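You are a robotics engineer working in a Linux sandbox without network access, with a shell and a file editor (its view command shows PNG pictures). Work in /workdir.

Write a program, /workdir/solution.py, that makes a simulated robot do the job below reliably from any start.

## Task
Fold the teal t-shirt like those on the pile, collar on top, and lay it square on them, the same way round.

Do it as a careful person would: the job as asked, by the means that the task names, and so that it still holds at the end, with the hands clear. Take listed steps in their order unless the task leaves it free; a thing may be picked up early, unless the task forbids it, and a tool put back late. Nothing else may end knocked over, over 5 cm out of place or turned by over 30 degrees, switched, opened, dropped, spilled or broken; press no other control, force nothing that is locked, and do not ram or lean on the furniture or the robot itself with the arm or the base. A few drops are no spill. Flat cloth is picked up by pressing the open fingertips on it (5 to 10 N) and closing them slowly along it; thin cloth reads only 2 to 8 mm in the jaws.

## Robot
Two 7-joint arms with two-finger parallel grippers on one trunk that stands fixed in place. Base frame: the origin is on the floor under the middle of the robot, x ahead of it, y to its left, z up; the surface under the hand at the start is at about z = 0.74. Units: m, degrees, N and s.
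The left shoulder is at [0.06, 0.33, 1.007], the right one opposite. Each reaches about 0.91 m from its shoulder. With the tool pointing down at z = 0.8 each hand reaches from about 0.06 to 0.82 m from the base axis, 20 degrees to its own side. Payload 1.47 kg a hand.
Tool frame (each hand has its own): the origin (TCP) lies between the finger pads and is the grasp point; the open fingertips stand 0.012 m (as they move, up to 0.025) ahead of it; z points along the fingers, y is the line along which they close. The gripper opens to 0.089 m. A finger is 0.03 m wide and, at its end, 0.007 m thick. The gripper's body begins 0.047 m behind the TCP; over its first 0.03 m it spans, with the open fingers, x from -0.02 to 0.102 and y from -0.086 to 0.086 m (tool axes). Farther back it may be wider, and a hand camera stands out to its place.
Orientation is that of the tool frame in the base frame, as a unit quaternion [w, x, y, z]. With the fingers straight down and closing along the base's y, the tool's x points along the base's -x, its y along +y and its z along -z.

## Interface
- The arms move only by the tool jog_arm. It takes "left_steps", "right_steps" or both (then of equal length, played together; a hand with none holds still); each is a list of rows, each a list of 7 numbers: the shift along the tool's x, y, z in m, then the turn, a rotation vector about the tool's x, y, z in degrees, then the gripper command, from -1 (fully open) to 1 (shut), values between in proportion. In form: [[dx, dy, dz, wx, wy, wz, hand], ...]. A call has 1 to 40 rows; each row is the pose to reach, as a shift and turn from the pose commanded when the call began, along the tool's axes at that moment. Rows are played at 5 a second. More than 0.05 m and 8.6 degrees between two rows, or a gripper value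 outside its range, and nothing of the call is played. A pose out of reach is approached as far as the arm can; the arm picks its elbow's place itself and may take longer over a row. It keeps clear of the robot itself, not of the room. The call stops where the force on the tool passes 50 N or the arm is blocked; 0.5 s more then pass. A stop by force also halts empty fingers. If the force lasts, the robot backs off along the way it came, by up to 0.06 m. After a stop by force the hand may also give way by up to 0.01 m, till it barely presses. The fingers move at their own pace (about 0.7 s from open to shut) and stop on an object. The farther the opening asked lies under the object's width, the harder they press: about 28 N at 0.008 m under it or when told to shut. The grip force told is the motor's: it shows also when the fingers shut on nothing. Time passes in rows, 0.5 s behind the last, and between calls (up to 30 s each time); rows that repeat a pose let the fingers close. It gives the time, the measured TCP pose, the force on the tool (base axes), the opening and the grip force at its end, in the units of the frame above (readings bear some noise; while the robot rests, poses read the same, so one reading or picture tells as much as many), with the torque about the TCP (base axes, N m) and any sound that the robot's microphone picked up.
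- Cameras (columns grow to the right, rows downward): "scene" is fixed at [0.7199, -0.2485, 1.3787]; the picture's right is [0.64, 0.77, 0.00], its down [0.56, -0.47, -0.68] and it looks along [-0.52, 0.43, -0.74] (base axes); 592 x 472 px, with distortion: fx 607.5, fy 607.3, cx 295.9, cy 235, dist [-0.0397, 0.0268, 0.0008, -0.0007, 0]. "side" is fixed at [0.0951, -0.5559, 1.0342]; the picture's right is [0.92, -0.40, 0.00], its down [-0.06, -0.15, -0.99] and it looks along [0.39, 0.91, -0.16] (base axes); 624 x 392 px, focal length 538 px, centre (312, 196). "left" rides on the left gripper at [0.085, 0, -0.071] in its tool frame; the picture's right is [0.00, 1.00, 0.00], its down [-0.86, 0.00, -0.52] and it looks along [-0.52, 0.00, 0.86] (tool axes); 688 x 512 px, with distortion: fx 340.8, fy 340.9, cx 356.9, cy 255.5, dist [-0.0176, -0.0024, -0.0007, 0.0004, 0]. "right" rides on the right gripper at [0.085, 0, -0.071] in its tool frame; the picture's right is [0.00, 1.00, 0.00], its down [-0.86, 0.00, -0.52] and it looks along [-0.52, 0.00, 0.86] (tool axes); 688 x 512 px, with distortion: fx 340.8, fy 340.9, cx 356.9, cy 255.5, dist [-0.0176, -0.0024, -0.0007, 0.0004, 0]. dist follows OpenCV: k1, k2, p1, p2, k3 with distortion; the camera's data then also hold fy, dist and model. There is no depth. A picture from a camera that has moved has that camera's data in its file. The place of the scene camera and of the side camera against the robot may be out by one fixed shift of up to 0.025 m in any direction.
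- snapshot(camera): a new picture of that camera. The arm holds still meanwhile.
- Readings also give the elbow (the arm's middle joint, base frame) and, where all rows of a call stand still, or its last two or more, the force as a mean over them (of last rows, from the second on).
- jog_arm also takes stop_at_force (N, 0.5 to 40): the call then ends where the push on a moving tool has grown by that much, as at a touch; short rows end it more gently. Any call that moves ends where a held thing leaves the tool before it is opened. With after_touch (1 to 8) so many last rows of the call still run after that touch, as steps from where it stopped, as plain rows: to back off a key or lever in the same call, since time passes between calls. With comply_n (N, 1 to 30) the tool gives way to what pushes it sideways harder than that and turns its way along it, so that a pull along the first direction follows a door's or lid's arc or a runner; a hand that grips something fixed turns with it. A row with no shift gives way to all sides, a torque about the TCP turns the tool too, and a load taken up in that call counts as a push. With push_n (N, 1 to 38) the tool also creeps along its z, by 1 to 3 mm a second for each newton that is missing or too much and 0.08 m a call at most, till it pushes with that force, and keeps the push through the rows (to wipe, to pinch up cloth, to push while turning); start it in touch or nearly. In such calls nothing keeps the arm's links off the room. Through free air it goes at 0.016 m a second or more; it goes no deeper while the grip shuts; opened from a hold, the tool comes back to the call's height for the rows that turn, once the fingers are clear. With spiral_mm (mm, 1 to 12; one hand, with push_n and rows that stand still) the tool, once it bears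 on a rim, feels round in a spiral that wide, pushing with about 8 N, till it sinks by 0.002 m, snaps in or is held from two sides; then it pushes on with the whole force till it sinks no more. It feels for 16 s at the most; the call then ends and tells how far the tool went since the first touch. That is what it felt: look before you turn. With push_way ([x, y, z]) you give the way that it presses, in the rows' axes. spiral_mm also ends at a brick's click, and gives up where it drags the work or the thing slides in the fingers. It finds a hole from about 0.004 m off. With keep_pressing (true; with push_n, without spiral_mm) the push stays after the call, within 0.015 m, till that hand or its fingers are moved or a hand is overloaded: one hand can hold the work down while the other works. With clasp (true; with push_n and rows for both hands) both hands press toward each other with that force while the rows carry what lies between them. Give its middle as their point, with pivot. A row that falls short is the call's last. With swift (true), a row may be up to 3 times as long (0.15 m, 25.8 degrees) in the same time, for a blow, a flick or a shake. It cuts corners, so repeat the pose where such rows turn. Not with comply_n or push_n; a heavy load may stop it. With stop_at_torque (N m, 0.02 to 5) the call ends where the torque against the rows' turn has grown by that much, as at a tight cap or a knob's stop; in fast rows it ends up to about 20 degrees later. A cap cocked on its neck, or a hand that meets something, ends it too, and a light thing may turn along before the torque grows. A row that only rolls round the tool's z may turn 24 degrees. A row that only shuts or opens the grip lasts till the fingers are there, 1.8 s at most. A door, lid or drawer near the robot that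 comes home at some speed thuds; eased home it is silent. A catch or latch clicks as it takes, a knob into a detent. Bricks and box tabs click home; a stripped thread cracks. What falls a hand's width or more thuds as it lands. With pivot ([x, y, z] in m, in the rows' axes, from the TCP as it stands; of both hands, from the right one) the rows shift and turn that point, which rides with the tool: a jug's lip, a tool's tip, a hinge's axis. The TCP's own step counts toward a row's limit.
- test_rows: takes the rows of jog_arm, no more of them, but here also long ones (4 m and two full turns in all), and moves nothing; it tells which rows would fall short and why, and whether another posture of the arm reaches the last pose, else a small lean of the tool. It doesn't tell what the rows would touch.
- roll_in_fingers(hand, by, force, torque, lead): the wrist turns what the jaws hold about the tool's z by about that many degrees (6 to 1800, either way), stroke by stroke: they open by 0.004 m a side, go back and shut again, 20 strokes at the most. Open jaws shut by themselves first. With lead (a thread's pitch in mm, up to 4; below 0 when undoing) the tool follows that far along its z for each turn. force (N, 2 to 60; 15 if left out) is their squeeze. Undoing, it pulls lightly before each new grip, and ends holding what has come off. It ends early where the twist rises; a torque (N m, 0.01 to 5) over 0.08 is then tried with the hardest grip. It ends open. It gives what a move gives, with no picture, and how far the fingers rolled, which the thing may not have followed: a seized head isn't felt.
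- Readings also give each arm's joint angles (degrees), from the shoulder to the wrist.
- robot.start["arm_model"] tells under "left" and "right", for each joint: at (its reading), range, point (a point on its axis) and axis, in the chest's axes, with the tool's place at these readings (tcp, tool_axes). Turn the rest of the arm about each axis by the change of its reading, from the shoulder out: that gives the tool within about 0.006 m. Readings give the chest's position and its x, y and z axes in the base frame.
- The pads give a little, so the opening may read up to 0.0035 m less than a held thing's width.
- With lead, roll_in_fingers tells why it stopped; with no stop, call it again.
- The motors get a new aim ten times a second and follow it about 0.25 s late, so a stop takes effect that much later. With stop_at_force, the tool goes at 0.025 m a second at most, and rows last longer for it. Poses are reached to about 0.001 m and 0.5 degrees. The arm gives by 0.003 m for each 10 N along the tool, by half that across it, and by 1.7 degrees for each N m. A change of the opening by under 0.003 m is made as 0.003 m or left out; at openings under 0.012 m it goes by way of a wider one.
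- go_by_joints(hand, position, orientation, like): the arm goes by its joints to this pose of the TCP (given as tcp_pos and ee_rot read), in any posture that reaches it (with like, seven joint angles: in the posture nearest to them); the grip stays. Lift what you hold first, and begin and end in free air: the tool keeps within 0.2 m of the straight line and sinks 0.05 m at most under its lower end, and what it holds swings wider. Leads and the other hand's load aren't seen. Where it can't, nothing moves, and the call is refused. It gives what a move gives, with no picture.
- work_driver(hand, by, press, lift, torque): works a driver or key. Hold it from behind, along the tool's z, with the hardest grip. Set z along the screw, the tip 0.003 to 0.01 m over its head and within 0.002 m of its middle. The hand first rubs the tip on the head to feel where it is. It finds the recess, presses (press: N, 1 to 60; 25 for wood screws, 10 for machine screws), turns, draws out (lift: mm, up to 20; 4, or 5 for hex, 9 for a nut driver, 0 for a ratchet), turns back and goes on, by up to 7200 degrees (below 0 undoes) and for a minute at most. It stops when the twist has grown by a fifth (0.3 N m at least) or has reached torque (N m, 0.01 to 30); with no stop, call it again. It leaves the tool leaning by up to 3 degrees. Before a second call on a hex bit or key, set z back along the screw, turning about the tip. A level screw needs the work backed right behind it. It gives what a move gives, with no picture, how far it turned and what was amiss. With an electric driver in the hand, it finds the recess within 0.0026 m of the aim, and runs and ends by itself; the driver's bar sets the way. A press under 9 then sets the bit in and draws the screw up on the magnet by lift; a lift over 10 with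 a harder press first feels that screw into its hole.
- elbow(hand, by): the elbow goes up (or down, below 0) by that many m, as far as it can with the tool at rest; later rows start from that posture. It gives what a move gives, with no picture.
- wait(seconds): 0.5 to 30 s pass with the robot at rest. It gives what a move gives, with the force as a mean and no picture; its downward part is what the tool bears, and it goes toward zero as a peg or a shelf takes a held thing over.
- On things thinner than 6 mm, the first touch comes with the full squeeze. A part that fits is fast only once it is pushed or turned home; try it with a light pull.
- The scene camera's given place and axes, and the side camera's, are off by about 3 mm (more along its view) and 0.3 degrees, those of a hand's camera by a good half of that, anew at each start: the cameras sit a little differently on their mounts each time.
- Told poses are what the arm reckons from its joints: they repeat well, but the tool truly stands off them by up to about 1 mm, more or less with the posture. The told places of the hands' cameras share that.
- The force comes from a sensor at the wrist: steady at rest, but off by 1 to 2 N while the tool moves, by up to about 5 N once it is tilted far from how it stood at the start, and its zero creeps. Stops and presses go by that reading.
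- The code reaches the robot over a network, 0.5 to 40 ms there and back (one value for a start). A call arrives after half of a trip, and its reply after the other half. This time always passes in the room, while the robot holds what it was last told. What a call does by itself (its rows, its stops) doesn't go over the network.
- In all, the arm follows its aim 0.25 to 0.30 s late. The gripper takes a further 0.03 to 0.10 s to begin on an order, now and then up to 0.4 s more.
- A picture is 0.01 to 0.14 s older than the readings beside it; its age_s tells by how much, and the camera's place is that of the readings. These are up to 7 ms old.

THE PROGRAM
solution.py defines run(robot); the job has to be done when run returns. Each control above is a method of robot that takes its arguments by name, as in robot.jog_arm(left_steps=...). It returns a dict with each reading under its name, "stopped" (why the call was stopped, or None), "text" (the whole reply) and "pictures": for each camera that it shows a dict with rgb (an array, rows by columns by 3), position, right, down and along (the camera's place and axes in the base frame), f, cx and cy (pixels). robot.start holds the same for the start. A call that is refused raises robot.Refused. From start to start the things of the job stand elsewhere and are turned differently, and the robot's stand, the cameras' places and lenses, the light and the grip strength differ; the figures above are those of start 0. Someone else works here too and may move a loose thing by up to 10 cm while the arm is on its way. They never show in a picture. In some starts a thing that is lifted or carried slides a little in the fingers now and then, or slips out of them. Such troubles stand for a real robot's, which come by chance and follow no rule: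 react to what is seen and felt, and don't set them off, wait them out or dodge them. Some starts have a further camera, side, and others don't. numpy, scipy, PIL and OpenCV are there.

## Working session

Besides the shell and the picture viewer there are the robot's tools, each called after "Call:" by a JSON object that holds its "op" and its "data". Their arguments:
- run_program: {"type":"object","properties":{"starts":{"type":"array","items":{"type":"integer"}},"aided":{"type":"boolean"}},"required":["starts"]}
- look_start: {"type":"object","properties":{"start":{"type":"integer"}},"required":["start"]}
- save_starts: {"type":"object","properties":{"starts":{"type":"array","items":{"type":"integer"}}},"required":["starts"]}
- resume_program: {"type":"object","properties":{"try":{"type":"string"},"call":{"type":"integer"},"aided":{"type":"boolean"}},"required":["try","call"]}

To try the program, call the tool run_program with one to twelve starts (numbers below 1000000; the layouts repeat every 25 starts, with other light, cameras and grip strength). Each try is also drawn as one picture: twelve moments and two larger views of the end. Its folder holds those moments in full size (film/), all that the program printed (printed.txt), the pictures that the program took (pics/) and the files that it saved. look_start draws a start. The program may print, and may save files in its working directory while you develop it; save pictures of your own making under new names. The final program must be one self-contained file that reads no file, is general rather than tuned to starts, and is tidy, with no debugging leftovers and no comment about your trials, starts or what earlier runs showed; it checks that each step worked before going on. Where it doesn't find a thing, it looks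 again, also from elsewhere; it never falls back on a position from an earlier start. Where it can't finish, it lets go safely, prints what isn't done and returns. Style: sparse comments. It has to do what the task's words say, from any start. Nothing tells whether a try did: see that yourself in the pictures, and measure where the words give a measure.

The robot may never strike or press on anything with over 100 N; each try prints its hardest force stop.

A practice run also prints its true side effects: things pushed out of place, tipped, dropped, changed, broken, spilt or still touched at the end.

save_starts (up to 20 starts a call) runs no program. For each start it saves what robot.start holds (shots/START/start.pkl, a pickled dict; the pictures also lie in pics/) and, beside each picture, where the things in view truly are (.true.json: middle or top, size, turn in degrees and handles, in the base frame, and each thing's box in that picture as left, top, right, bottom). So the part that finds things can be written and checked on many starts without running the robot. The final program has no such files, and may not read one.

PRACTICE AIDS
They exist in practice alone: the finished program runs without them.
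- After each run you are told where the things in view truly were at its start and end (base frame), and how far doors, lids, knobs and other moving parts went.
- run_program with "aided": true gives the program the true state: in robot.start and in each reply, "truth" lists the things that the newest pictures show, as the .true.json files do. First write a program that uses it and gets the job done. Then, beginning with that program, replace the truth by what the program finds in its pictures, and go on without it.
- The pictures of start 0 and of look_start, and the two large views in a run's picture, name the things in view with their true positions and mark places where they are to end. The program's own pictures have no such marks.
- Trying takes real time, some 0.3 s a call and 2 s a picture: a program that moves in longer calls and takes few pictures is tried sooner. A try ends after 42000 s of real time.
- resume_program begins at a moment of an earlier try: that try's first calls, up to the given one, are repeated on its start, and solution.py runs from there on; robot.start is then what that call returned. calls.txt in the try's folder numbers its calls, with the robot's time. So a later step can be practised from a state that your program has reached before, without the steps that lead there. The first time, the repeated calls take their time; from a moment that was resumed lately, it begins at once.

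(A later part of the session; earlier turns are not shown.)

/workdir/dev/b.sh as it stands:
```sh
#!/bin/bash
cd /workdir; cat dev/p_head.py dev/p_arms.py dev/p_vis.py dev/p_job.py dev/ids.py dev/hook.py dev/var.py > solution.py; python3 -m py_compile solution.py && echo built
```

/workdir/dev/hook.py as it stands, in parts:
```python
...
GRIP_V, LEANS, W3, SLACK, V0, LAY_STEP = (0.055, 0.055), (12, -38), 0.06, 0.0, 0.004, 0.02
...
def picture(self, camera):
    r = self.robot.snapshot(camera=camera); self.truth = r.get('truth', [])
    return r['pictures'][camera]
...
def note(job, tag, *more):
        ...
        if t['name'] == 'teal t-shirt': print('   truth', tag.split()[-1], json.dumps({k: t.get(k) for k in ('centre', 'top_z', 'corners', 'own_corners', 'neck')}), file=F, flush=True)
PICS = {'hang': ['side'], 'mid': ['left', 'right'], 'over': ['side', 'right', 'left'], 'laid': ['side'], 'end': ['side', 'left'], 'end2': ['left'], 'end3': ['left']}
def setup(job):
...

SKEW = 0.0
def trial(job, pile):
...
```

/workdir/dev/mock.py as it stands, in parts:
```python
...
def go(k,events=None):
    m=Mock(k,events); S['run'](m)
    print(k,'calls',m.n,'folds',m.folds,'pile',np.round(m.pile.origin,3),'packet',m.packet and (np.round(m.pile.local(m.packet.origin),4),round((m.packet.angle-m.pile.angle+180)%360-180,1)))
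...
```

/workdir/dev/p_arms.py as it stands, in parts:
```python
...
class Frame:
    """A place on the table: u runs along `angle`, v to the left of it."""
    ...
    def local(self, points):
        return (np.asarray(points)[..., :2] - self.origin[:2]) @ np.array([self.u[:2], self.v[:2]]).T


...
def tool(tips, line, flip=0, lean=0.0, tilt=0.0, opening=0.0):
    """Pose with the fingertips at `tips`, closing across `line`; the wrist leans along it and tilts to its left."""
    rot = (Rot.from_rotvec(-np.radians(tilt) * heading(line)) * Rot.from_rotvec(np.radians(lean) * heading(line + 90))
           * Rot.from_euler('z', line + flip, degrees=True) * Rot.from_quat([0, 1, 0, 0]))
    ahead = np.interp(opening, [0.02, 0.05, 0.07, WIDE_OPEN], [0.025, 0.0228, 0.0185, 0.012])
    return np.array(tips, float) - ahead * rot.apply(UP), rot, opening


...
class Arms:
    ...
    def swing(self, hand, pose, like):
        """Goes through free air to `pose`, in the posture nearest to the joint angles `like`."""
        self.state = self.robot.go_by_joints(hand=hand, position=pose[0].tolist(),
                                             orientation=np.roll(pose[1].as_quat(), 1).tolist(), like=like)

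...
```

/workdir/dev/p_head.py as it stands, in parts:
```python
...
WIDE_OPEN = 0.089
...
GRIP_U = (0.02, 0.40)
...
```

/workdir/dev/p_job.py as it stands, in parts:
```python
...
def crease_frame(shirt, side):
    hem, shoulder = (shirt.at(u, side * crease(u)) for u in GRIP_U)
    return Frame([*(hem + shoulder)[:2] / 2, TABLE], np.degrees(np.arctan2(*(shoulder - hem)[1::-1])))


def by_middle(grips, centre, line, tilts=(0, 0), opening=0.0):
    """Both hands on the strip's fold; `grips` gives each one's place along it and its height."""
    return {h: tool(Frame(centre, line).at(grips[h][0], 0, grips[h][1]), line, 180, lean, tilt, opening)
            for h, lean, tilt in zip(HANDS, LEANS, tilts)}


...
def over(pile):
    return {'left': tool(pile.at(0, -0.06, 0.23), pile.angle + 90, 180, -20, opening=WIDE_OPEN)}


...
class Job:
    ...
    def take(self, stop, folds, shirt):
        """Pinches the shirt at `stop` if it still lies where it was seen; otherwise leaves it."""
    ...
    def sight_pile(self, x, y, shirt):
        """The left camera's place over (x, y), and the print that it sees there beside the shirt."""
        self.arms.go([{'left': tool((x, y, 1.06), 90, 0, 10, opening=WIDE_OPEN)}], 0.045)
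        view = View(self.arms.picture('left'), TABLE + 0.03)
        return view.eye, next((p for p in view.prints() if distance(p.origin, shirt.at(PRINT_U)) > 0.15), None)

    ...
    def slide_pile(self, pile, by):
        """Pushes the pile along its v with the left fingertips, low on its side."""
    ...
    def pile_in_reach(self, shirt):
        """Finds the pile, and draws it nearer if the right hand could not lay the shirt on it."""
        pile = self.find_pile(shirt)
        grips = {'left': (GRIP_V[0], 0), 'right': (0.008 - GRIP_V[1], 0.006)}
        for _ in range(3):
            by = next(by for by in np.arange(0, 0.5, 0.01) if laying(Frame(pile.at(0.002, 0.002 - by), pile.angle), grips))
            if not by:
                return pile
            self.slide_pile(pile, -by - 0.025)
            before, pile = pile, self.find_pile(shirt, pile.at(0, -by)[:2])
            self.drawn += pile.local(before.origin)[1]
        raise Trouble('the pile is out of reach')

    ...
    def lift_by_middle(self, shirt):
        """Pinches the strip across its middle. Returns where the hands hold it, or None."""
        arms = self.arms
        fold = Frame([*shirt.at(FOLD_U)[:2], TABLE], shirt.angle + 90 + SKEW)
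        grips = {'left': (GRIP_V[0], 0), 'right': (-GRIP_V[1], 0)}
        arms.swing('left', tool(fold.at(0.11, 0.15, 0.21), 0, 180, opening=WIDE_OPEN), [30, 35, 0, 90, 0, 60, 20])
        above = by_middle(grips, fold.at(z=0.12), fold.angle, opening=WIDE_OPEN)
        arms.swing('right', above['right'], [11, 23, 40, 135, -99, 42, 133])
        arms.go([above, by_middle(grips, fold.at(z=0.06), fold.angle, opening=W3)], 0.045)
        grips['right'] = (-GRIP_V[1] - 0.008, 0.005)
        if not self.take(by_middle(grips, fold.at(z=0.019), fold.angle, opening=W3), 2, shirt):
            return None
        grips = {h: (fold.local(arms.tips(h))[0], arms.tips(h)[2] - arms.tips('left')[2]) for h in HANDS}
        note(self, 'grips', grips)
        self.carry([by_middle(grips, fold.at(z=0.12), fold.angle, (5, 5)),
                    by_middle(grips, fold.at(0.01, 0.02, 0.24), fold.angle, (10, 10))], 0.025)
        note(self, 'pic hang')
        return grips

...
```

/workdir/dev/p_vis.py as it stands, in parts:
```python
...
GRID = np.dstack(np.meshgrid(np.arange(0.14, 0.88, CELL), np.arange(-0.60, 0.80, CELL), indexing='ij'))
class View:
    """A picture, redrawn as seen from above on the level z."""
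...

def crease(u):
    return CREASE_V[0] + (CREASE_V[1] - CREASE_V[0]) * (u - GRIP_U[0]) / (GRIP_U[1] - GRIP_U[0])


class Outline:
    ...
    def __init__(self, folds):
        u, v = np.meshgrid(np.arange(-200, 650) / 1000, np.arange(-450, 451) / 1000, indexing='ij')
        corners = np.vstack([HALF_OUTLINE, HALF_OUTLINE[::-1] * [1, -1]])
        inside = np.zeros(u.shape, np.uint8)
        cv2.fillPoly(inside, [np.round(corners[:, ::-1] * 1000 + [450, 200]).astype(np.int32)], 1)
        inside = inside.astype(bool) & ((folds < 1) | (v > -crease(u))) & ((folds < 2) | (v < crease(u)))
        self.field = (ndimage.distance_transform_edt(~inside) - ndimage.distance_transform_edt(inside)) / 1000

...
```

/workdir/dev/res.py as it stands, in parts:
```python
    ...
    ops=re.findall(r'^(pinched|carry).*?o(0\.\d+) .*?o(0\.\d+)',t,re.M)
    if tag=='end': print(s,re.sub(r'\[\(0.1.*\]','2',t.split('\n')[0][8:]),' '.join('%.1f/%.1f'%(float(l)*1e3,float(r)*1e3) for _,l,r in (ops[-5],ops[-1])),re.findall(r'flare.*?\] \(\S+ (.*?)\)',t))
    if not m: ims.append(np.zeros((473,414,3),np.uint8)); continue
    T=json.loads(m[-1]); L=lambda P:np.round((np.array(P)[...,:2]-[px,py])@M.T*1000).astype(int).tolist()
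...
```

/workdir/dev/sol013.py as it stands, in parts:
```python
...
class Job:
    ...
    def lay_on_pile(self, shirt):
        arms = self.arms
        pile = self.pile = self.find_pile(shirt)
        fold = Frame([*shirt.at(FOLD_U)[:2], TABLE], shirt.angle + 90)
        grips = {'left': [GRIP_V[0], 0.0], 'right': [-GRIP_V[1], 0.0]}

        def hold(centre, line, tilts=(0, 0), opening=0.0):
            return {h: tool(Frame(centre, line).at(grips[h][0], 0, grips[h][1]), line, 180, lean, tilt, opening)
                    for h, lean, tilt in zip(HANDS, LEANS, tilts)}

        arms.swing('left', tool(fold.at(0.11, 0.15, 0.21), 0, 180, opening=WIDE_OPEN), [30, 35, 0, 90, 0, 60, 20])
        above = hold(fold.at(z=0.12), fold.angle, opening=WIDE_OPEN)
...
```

View /workdir/my/a1.png

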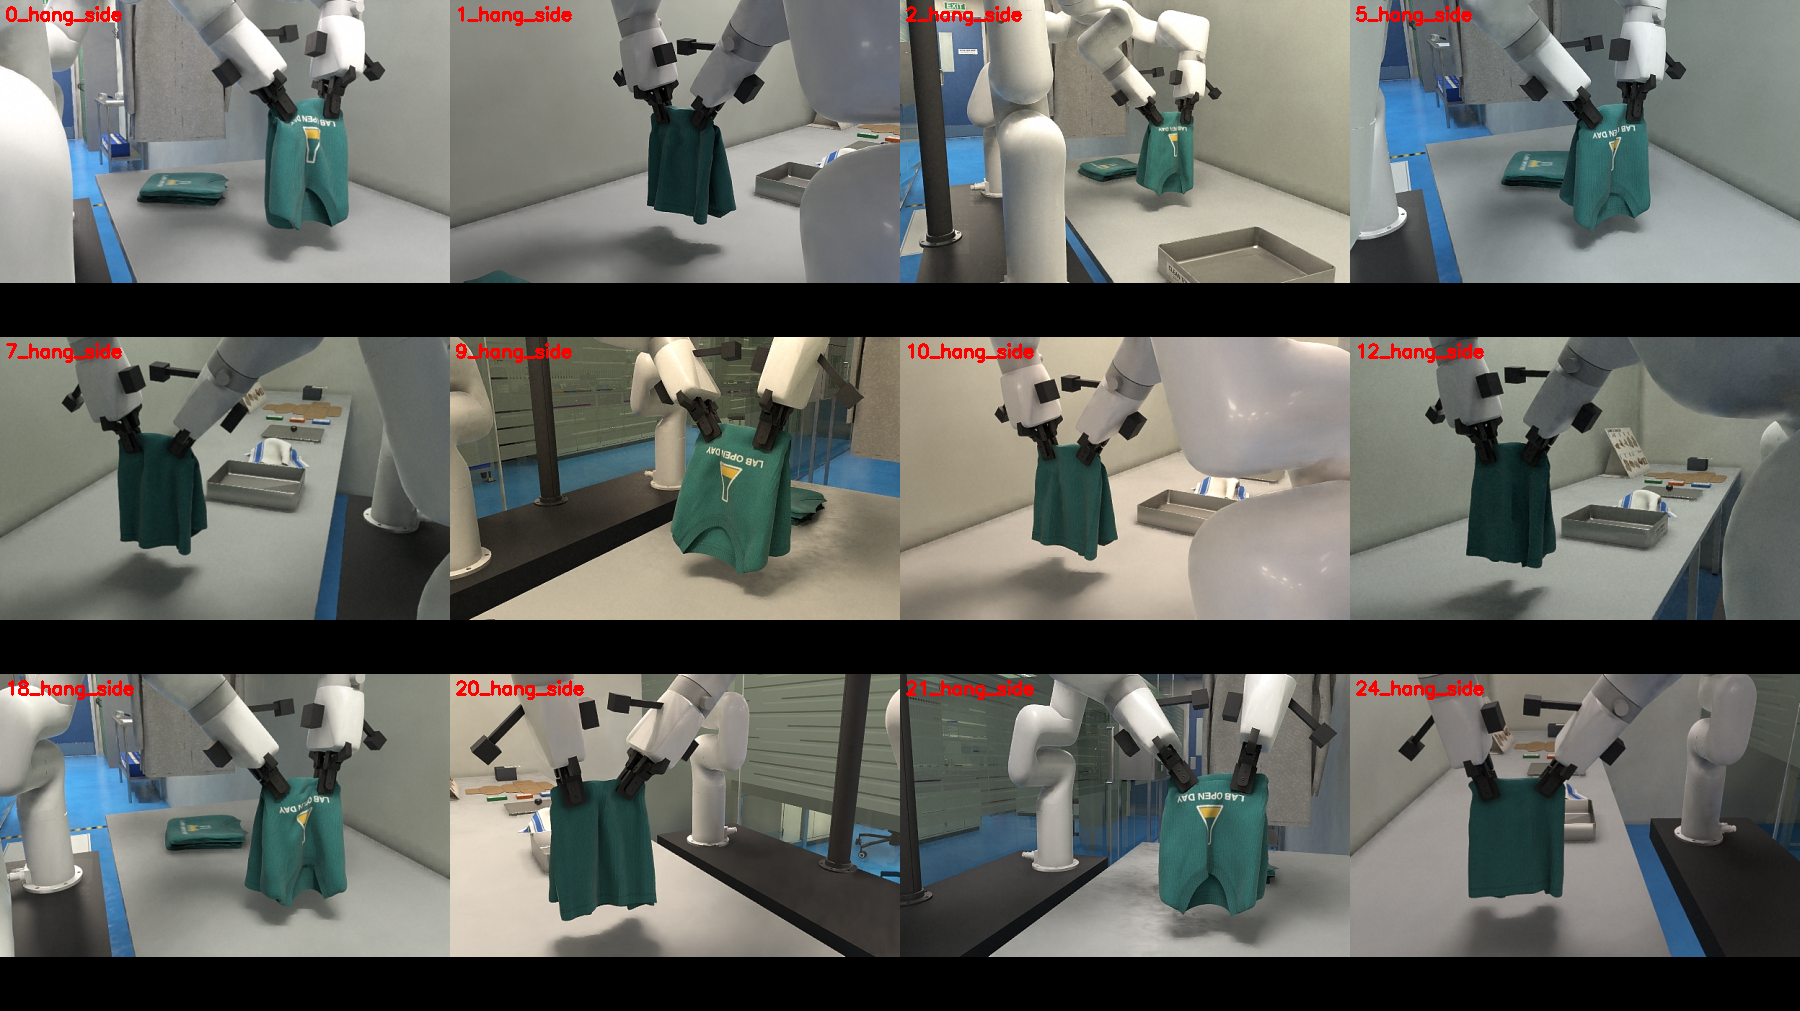

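```bash
cd /workdir; ls runs/015_start0/film; python3 - <<'E'
import cv2,numpy as np
ims=[]
for s in (0,2,9,18):
    im=cv2.imread(f'/workdir/runs/015_start{s}/end_left.png')[20:380,130:560]; ims.append(cv2.resize(im,(860,720),interpolation=cv2.INTER_CUBIC))
cv2.imwrite('/workdir/my/a1.png',np.vstack([np.hstack(ims[:2]),np.hstack(ims[2:])]))
E
```

```text
00_0s.png
01_10s.png
02_27s.png
03_34s.png
04_47s.png
05_53s.png
06_65s.png
07_71s.png
08_83s.png
09_90s.png
10_102s.png
11_104s.png
```

View /workdir/my/a1.png

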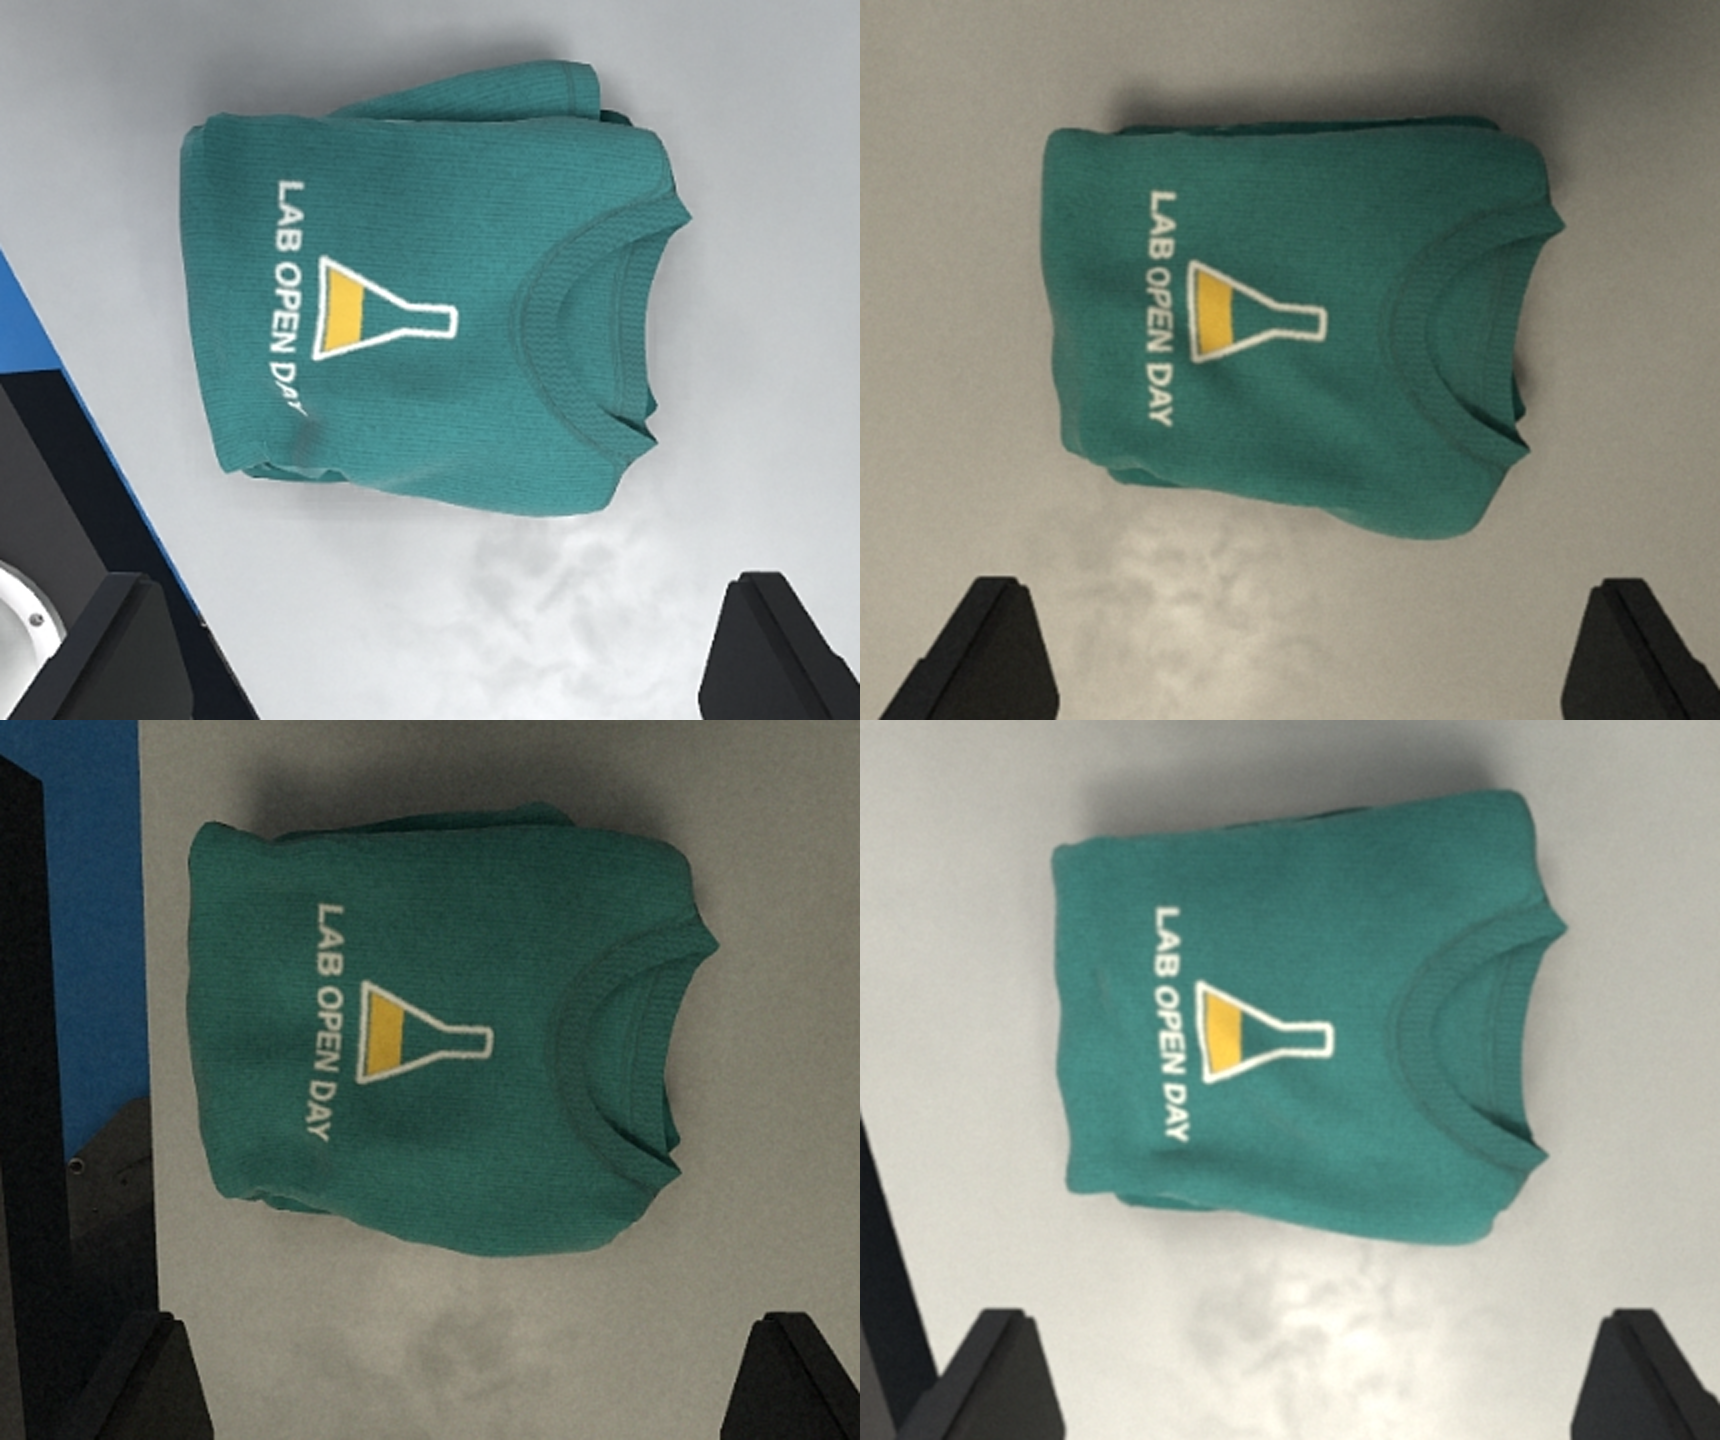

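View /workdir/runs/015_start5/film.png

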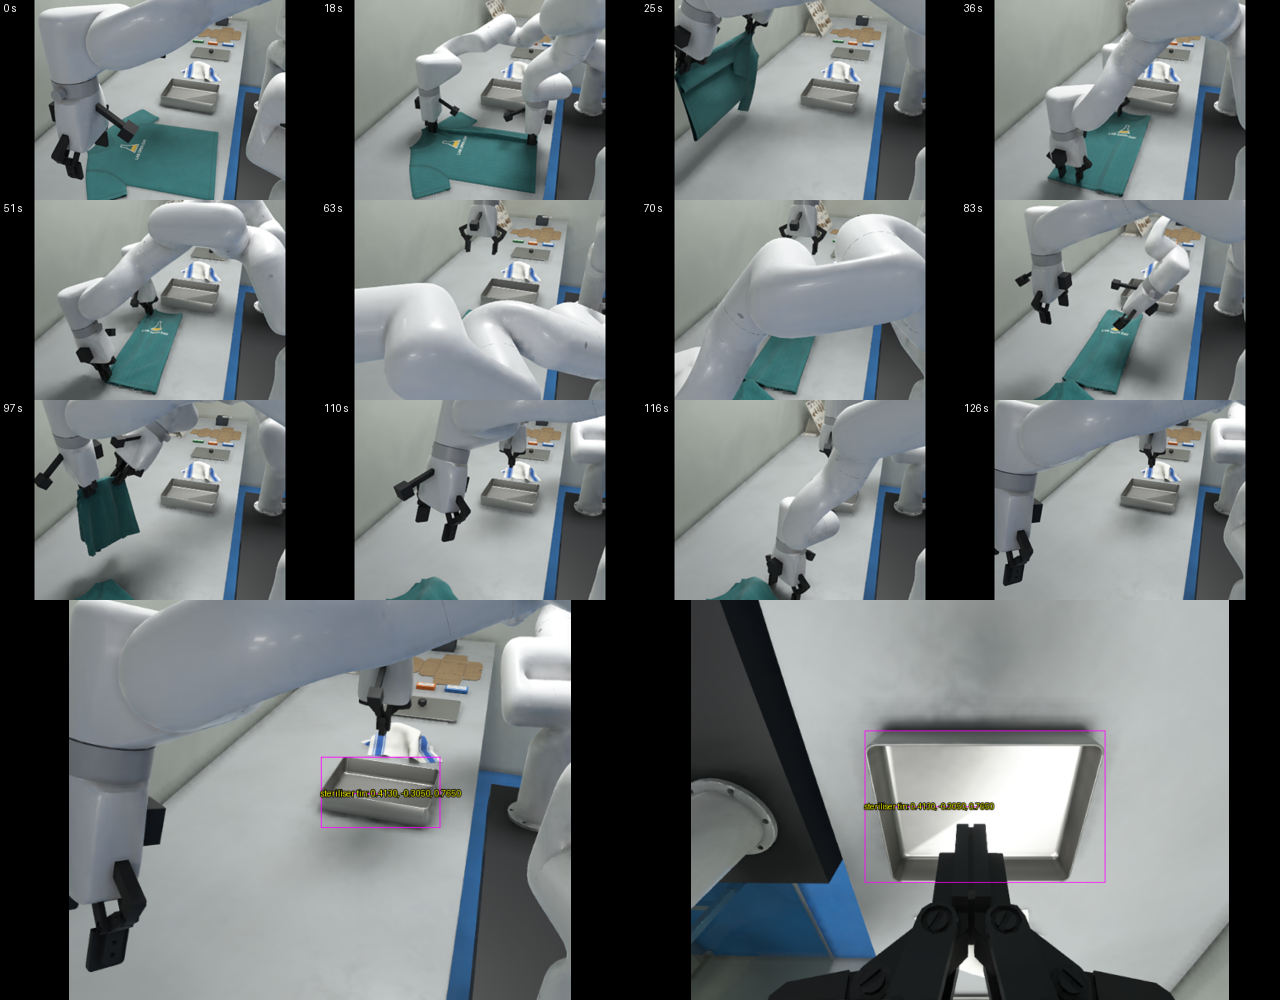

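```bash
cd /workdir; python3 - <<'E'
p=open('dev/p_job.py').read()
p=p.replace('''        grips['right'] = (-GRIP_V[1] - 0.008, 0.005)
        if not self.take(by_middle(grips, fold.at(z=0.019), fold.angle, opening=W3), 2, shirt):
''','''        low = by_middle(grips, fold.at(z=0.0085), fold.angle, opening=W3)
        low['right'] = (low['right'][0] + SKEW * fold.v, *low['right'][1:])
        if not self.take(low, 2, shirt):
''')
p=p.replace("shirt.angle + 90 + SKEW)","shirt.angle + 90)")
p=p.replace("""        grips = {'left': (GRIP_V[0], 0), 'right': (-GRIP_V[1], 0)}
""","""        grips = {'left': (GRIP_V[0], 0), 'right': (-GRIP_V[1], RIGHT_UP())}
""")
p=p.replace("'right': (0.008 - GRIP_V[1], 0.006)}","'right': (0.005 - GRIP_V[1], 0.006)}")
p=p.replace("        note(self, 'grips', grips)\n","        note(self, 'grips', grips)\n        grips['right'] = (grips['right'][0] - TENSION, grips['right'][1])\n")
p=p.replace("tool((x, y, 1.06), 90, 0, 10","tool((x, y, 1.04), 90, 0, 10")
p=p.replace("return {'left': tool(pile.at(0, -0.06, 0.23), pile.angle + 90, 180, -20, opening=WIDE_OPEN)}","return {'left': tool(pile.at(0, -0.06, 0.23), pile.angle + 90, 180, -20, opening=WIDE_OPEN)}")
p=p.replace("hem, shoulder = (shirt.at(u, side * crease(u)) for u in GRIP_U)","hem, shoulder = (shirt.at(u, side * crease(u, side)) for u in GRIP_U)")
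open('dev/p_job.py','w').write(p)
p=open('dev/p_vis.py').read()
p=p.replace('''def crease(u):
    return CREASE_V[0] + (CREASE_V[1] - CREASE_V[0]) * (u - GRIP_U[0]) / (GRIP_U[1] - GRIP_U[0])
''','''def crease(u, side):
    hem, shoulder = CREASE_V if side > 0 or not CREASE_R else CREASE_R
    return hem + (shoulder - hem) * (u - GRIP_U[0]) / (GRIP_U[1] - GRIP_U[0])
''').replace("(v > -crease(u))","(v > -crease(u, -1))").replace("(v < crease(u))","(v < crease(u, 1))")
open('dev/p_vis.py','w').write(p)
p=open('dev/hook.py').read()
p=p[:p.index("SKEW = 0.0")]
p=p.replace("'end2': ['left'], 'end3': ['left']}","'end2': ['left'], 'back': ['left']}")
p+='''
SKEW, TENSION, CREASE_R = 0.003, 0.0, None
def RIGHT_UP(): return 0.015 * (np.sin(np.radians(-LEANS[1])) - np.sin(np.radians(LEANS[0])))
def trial(job, pile):
    arms = job.arms
    for n in range(4):
        view = View(arms.picture('left'), pile.origin[2] + 0.014)
        uv = pile.local(GRID[view.cloth]); uv = uv[(np.abs(uv) < 0.16).all(axis=1)]
        note(job, 'flare' if n == 0 else 'then', n, float(uv[:, 1].max()), float(uv[:, 1].min()))
        side = 1 if uv[:, 1].max() > -uv[:, 1].min() else -1
        out = side * uv[:, 1]
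        if out.max() < 0.099 or n == 3: break
        u = min(np.mean(uv[out > out.max() - 0.006, 0]), 0.055)
        def at(v, z): return {'left': tool(pile.at(u, side * (v + 0.015), z), pile.angle + 90, 180, 0, opening=0.04)}
        arms.go([at(out.max() + 0.015, 0.08), at(out.max() + 0.015, TUCK[1])], 0.045)
        arms.go([at(TUCK[0], TUCK[1])] * 2, 0.012)
        note(job, 'tucked', side, u)
        arms.go([at(0.105, 0.004), at(0.115, 0.08), over(pile)], 0.04)
    if n: note(job, 'pic end2')
    if job.drawn > 0.01:
        job.slide_pile(pile, job.drawn)
        arms.swing('left', over(Frame(pile.at(0, job.drawn), pile.angle))['left'], [0, 14, -24, 91, 29, 70, 43])
        note(job, 'pic back')
'''
open('dev/hook.py','w').write(p)
p=open('dev/res.py').read()
p=p.replace("""re.findall(r'flare.*?\\] \\(\\S+ (.*?)\\)',t))""","""re.findall(r'^(?:flare|then).*?\\] \\(\\S+ (.*?)\\)',t,re.M))""").replace("re.sub(r'\\[\\(0.1.*\\]','2',t.split('\\n')[0][8:])","t.split('\\n')[0][8:]")
open('dev/res.py','w').write(p)
E
cat > dev/var.py <<'E'

LAY = [(0.10, 0.25, 1, 20, 15), (0.10, 0.175, 1, 20, 15), (0.004, 0.10, 0.5, 20, 15), (-0.058, 0.04, 0.2, 15, 15), (-0.078, 0.02, 0, 12, 15)]
W3, V0, CREASE_V, GRIP_V, TUCK = 0.078, 0.0, (0.088, 0.082), (0.048, 0.041), (0.072, 0.002)
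VAR = {0: dict(), 2: dict(), 7: dict(), 21: dict(), 3: dict(TENSION=0.003), 9: dict(TENSION=0.003), 6: dict(LEANS=(22, -28), GRIP_V=(0.046, 0.043)), 10: dict(LEANS=(22, -28), GRIP_V=(0.046, 0.043)),
       13: dict(LEANS=(22, -28), GRIP_V=(0.046, 0.043)), 4: dict(CREASE_R=(0.095, 0.079)), 8: dict(CREASE_R=(0.095, 0.079)), 14: dict(CREASE_R=(0.095, 0.079), TENSION=0.003)}
E
dev/b.sh; python3 dev/mock.py 0 4 6
```

```text
built
0 calls 29 folds 3 pile [0.401 0.39  0.772] packet (array([0.0048, 0.0064]), 0.3)
4 calls 29 folds 3 pile [0.538 0.421 0.772] packet (array([0.0048, 0.0064]), 0.3)
6 calls 29 folds 3 pile [0.444 0.34  0.772] packet (array([0.0048, 0.0063]), 0.3)
```

Call:
{"op": "run_program", "data": {"starts": [0,2,3,4,6,7,8,9,10,13,14,21], "aided": true}}

```text
start 0: the program ran to its end; ended at 94 s after 55 calls; force stops 0; side effects: none; picture: runs/016_start0/film.png
truly, at the start (base frame, m): teal t-shirt middle [0.502, 0.006, 0.742], its own corners (two of the hem, then the upper outer ends) [[0.274, 0.177, 0.742], [0.267, -0.156, 0.742], [0.611, -0.249, 0.743], [0.622, 0.255, 0.743]], the middle of its top edge [0.705, 0.001, 0.742], 100% lying open; folded teal t-shirt middle [0.401, 0.39, 0.771], turned -115.0 degrees; folded teal t-shirt middle [0.4, 0.399, 0.75], turned -117.0 degrees; steriliser tin middle [0.413, -0.405, 0.765], turned -90.0 degrees
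truly, at the end (base frame, m): teal t-shirt middle [0.395, 0.392, 0.797], its own corners (two of the hem, then the upper outer ends) [[0.483, 0.386, 0.795], [0.472, 0.316, 0.788], [0.426, 0.377, 0.787], [0.408, 0.338, 0.795]], the middle of its top edge [0.5, 0.35, 0.783], 26% lying open; folded teal t-shirt middle [0.401, 0.39, 0.771], turned -115.0 degrees; folded teal t-shirt middle [0.4, 0.399, 0.75], turned -117.0 degrees; steriliser tin middle [0.413, -0.405, 0.765], turned -90.0 degrees

start 2: the program ran to its end; ended at 110 s after 60 calls; force stops 0; side effects: none; picture: runs/016_start2/film.png
truly, at the start (base frame, m): teal t-shirt middle [0.443, 0.012, 0.742], its own corners (two of the hem, then the upper outer ends) [[0.207, 0.171, 0.742], [0.217, -0.162, 0.742], [0.565, -0.237, 0.743], [0.55, 0.268, 0.743]], the middle of its top edge [0.646, 0.018, 0.742], 100% lying open; steriliser tin middle [0.413, -0.405, 0.765], turned -90.0 degrees; folded teal t-shirt middle [0.475, 0.408, 0.771], turned -73.0 degrees; folded teal t-shirt middle [0.473, 0.415, 0.75], turned -75.0 degrees
truly, at the end (base frame, m): teal t-shirt middle [0.469, 0.41, 0.797], its own corners (two of the hem, then the upper outer ends) [[0.536, 0.47, 0.783], [0.566, 0.421, 0.792], [0.513, 0.429, 0.792], [0.542, 0.389, 0.802]], the middle of its top edge [0.572, 0.44, 0.783], 26% lying open; folded teal t-shirt middle [0.475, 0.408, 0.771], turned -73.0 degrees; folded teal t-shirt middle [0.473, 0.415, 0.75], turned -75.0 degrees; steriliser tin middle [0.413, -0.405, 0.765], turned -90.0 degrees

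start 3: the program ran to its end; ended at 115 s after 68 calls; force stops 0; side effects: none; picture: runs/016_start3/film.png
truly, at the start (base frame, m): teal t-shirt middle [0.462, -0.003, 0.742], its own corners (two of the hem, then the upper outer ends) [[0.225, 0.155, 0.742], [0.237, -0.178, 0.742], [0.586, -0.251, 0.743], [0.565, 0.252, 0.743]], the middle of its top edge [0.665, 0.005, 0.742], 100% lying open; steriliser tin middle [0.413, -0.405, 0.765], turned -90.0 degrees; folded teal t-shirt middle [0.417, 0.463, 0.771], turned -108.0 degrees; folded teal t-shirt middle [0.415, 0.468, 0.75], turned -111.0 degrees
truly, at the end (base frame, m): teal t-shirt middle [0.409, 0.467, 0.795], its own corners (two of the hem, then the upper outer ends) [[0.501, 0.49, 0.786], [0.486, 0.401, 0.792], [0.459, 0.491, 0.786], [0.454, 0.416, 0.805]], the middle of its top edge [0.517, 0.428, 0.783], 27% lying open; folded teal t-shirt middle [0.417, 0.463, 0.771], turned -108.0 degrees; folded teal t-shirt middle [0.415, 0.468, 0.75], turned -111.0 degrees; steriliser tin middle [0.413, -0.405, 0.765], turned -90.0 degrees

start 4: the program ran to its end; ended at 114 s after 68 calls; force stops 0; side effects: none; picture: runs/016_start4/film.png
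truly, at the start (base frame, m): teal t-shirt middle [0.431, 0.027, 0.742], its own corners (two of the hem, then the upper outer ends) [[0.199, 0.193, 0.742], [0.2, -0.14, 0.742], [0.547, -0.225, 0.743], [0.545, 0.279, 0.743]], the middle of its top edge [0.634, 0.027, 0.742], 100% lying open; steriliser tin middle [0.413, -0.405, 0.765], turned -90.0 degrees; folded teal t-shirt middle [0.538, 0.421, 0.771], turned -85.0 degrees; folded teal t-shirt middle [0.539, 0.427, 0.75], turned -88.0 degrees
truly, at the end (base frame, m): teal t-shirt middle [0.523, 0.432, 0.795], its own corners (two of the hem, then the upper outer ends) [[0.598, 0.476, 0.798], [0.634, 0.392, 0.784], [0.563, 0.473, 0.801], [0.587, 0.425, 0.801]], the middle of its top edge [0.631, 0.458, 0.783], 27% lying open; folded teal t-shirt middle [0.529, 0.439, 0.771], turned -79.0 degrees; folded teal t-shirt middle [0.53, 0.446, 0.75], turned -84.0 degrees; steriliser tin middle [0.413, -0.405, 0.765], turned -90.0 degrees

start 6: the program ran to its end; ended at 107 s after 64 calls; force stops 0; side effects: none; picture: runs/016_start6/film.png
truly, at the start (base frame, m): teal t-shirt middle [0.507, -0.084, 0.742], its own corners (two of the hem, then the upper outer ends) [[0.271, 0.075, 0.742], [0.281, -0.258, 0.742], [0.629, -0.333, 0.743], [0.613, 0.172, 0.743]], the middle of its top edge [0.71, -0.078, 0.742], 100% lying open; folded teal t-shirt middle [0.444, 0.34, 0.771], turned -121.0 degrees; folded teal t-shirt middle [0.442, 0.348, 0.75], turned -123.0 degrees; steriliser tin middle [0.413, -0.505, 0.765], turned -90.0 degrees
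truly, at the end (base frame, m): teal t-shirt middle [0.439, 0.341, 0.796], its own corners (two of the hem, then the upper outer ends) [[0.558, 0.349, 0.787], [0.493, 0.274, 0.789], [0.501, 0.342, 0.786], [0.466, 0.278, 0.812]], the middle of its top edge [0.531, 0.28, 0.783], 27% lying open; folded teal t-shirt middle [0.444, 0.34, 0.771], turned -121.0 degrees; folded teal t-shirt middle [0.442, 0.348, 0.75], turned -123.0 degrees; steriliser tin middle [0.413, -0.505, 0.765], turned -90.0 degrees

start 7: the program ran to its end; ended at 99 s after 55 calls; force stops 0; side effects: none; picture: runs/016_start7/film.png
truly, at the start (base frame, m): teal t-shirt middle [0.498, 0.025, 0.742], its own corners (two of the hem, then the upper outer ends) [[0.28, 0.209, 0.742], [0.254, -0.123, 0.742], [0.593, -0.235, 0.743], [0.632, 0.268, 0.743]], the middle of its top edge [0.7, 0.01, 0.742], 100% lying open; steriliser tin middle [0.413, -0.405, 0.765], turned -90.0 degrees; folded teal t-shirt middle [0.53, 0.422, 0.771], turned -104.0 degrees; folded teal t-shirt middle [0.528, 0.424, 0.75], turned -106.0 degrees
truly, at the end (base frame, m): teal t-shirt middle [0.522, 0.425, 0.797], its own corners (two of the hem, then the upper outer ends) [[0.623, 0.444, 0.793], [0.617, 0.367, 0.786], [0.571, 0.407, 0.792], [0.539, 0.374, 0.798]], the middle of its top edge [0.63, 0.405, 0.783], 25% lying open; folded teal t-shirt middle [0.53, 0.422, 0.771], turned -104.0 degrees; folded teal t-shirt middle [0.528, 0.424, 0.75], turned -106.0 degrees; steriliser tin middle [0.413, -0.405, 0.765], turned -90.0 degrees

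start 8: the program ran to its end; ended at 114 s after 68 calls; force stops 0; side effects: none; picture: runs/016_start8/film.png
truly, at the start (base frame, m): teal t-shirt middle [0.49, 0.007, 0.742], its own corners (two of the hem, then the upper outer ends) [[0.29, 0.21, 0.742], [0.234, -0.119, 0.742], [0.56, -0.261, 0.743], [0.645, 0.236, 0.743]], the middle of its top edge [0.69, -0.027, 0.742], 100% lying open; folded teal t-shirt middle [0.449, 0.454, 0.771], turned -86.0 degrees; steriliser tin middle [0.413, -0.405, 0.765], turned -90.0 degrees; folded teal t-shirt middle [0.449, 0.46, 0.75], turned -88.0 degrees
truly, at the end (base frame, m): teal t-shirt middle [0.438, 0.452, 0.796], its own corners (two of the hem, then the upper outer ends) [[0.519, 0.482, 0.789], [0.537, 0.406, 0.788], [0.476, 0.447, 0.795], [0.495, 0.415, 0.801]], the middle of its top edge [0.551, 0.456, 0.783], 26% lying open; folded teal t-shirt middle [0.444, 0.445, 0.771], turned -91.0 degrees; steriliser tin middle [0.413, -0.405, 0.765], turned -90.0 degrees

start 9: the program ran to its end; ended at 106 s after 60 calls; force stops 0; side effects: none; picture: runs/016_start9/film.png
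truly, at the start (base frame, m): teal t-shirt middle [0.536, -0.105, 0.742], its own corners (two of the hem, then the upper outer ends) [[0.319, 0.08, 0.742], [0.292, -0.252, 0.742], [0.63, -0.365, 0.743], [0.671, 0.137, 0.743]], the middle of its top edge [0.738, -0.121, 0.742], 100% lying open; folded teal t-shirt middle [0.422, 0.32, 0.771], turned -88.0 degrees; folded teal t-shirt middle [0.42, 0.324, 0.75], turned -90.0 degrees; steriliser tin middle [0.463, -0.505, 0.765], turned -90.0 degrees
truly, at the end (base frame, m): teal t-shirt middle [0.412, 0.322, 0.796], its own corners (two of the hem, then the upper outer ends) [[0.491, 0.356, 0.794], [0.496, 0.298, 0.795], [0.463, 0.372, 0.798], [0.462, 0.273, 0.801]], the middle of its top edge [0.529, 0.329, 0.783], 26% lying open; folded teal t-shirt middle [0.422, 0.32, 0.771], turned -88.0 degrees; folded teal t-shirt middle [0.42, 0.324, 0.75], turned -90.0 degrees; steriliser tin middle [0.463, -0.505, 0.765], turned -90.0 degrees

start 10: the program ran to its end; ended at 127 s after 74 calls; force stops 0; side effects: none; picture: runs/016_start10/film.png
truly, at the start (base frame, m): teal t-shirt middle [0.486, 0.007, 0.742], its own corners (two of the hem, then the upper outer ends) [[0.231, 0.135, 0.742], [0.284, -0.194, 0.742], [0.639, -0.224, 0.743], [0.559, 0.274, 0.743]], the middle of its top edge [0.686, 0.039, 0.742], 100% lying open; steriliser tin middle [0.413, -0.405, 0.765], turned -90.0 degrees; folded teal t-shirt middle [0.492, 0.434, 0.771], turned -113.0 degrees; folded teal t-shirt middle [0.491, 0.443, 0.75], turned -116.0 degrees
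truly, at the end (base frame, m): teal t-shirt middle [0.481, 0.441, 0.796], its own corners (two of the hem, then the upper outer ends) [[0.564, 0.459, 0.788], [0.553, 0.385, 0.787], [0.524, 0.44, 0.794], [0.512, 0.392, 0.797]], the middle of its top edge [0.585, 0.396, 0.783], 27% lying open; folded teal t-shirt middle [0.489, 0.438, 0.771], turned -110.0 degrees; folded teal t-shirt middle [0.486, 0.441, 0.75], turned -111.0 degrees; steriliser tin middle [0.413, -0.405, 0.765], turned -90.0 degrees

start 13: the program ran to its end; ended at 88 s after 55 calls; force stops 0; side effects: none; picture: runs/016_start13/film.png
truly, at the start (base frame, m): teal t-shirt middle [0.509, -0.03, 0.742], its own corners (two of the hem, then the upper outer ends) [[0.275, 0.132, 0.742], [0.28, -0.2, 0.742], [0.628, -0.28, 0.743], [0.619, 0.224, 0.743]], the middle of its top edge [0.712, -0.027, 0.742], 100% lying open; folded teal t-shirt middle [0.518, 0.41, 0.771], turned -110.0 degrees; folded teal t-shirt middle [0.516, 0.417, 0.75], turned -112.0 degrees; steriliser tin middle [0.413, -0.405, 0.765], turned -90.0 degrees
truly, at the end (base frame, m): teal t-shirt middle [0.514, 0.409, 0.795], its own corners (two of the hem, then the upper outer ends) [[0.615, 0.436, 0.786], [0.59, 0.363, 0.797], [0.571, 0.424, 0.787], [0.53, 0.345, 0.795]], the middle of its top edge [0.617, 0.358, 0.783], 28% lying open; folded teal t-shirt middle [0.518, 0.41, 0.771], turned -110.0 degrees; folded teal t-shirt middle [0.516, 0.417, 0.75], turned -112.0 degrees; steriliser tin middle [0.413, -0.405, 0.765], turned -90.0 degrees

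start 14: the program ran to its end; ended at 121 s after 68 calls; force stops 0; side effects: none; picture: runs/016_start14/film.png
truly, at the start (base frame, m): teal t-shirt middle [0.515, -0.078, 0.742], its own corners (two of the hem, then the upper outer ends) [[0.261, 0.051, 0.742], [0.312, -0.278, 0.742], [0.667, -0.31, 0.743], [0.59, 0.189, 0.743]], the middle of its top edge [0.716, -0.047, 0.742], 100% lying open; folded teal t-shirt middle [0.443, 0.321, 0.771], turned -105.0 degrees; folded teal t-shirt middle [0.441, 0.324, 0.75], turned -108.0 degrees; steriliser tin middle [0.413, -0.505, 0.765], turned -90.0 degrees
truly, at the end (base frame, m): teal t-shirt middle [0.437, 0.334, 0.796], its own corners (two of the hem, then the upper outer ends) [[0.532, 0.354, 0.796], [0.515, 0.246, 0.785], [0.478, 0.324, 0.786], [0.469, 0.285, 0.793]], the middle of its top edge [0.557, 0.32, 0.8], 27% lying open; folded teal t-shirt middle [0.442, 0.34, 0.771], turned -101.0 degrees; folded teal t-shirt middle [0.441, 0.339, 0.75], turned -103.0 degrees; steriliser tin middle [0.413, -0.505, 0.765], turned -90.0 degrees

start 21: the program ran to its end; ended at 112 s after 68 calls; force stops 0; side effects: none; picture: runs/016_start21/film.png
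truly, at the start (base frame, m): teal t-shirt middle [0.504, 0.041, 0.742], its own corners (two of the hem, then the upper outer ends) [[0.278, 0.215, 0.742], [0.267, -0.118, 0.742], [0.61, -0.215, 0.742], [0.627, 0.289, 0.743]], the middle of its top edge [0.707, 0.034, 0.742], 100% lying open; folded teal t-shirt middle [0.511, 0.407, 0.771], turned -79.0 degrees; folded teal t-shirt middle [0.511, 0.416, 0.75], turned -82.0 degrees; steriliser tin middle [0.413, -0.405, 0.765], turned -90.0 degrees
truly, at the end (base frame, m): teal t-shirt middle [0.497, 0.409, 0.796], its own corners (two of the hem, then the upper outer ends) [[0.573, 0.47, 0.793], [0.604, 0.409, 0.786], [0.527, 0.449, 0.798], [0.547, 0.368, 0.798]], the middle of its top edge [0.606, 0.437, 0.783], 26% lying open; folded teal t-shirt middle [0.504, 0.417, 0.771], turned -72.0 degrees; folded teal t-shirt middle [0.506, 0.424, 0.75], turned -78.0 degrees; steriliser tin middle [0.413, -0.405, 0.765], turned -90.0 degrees
```

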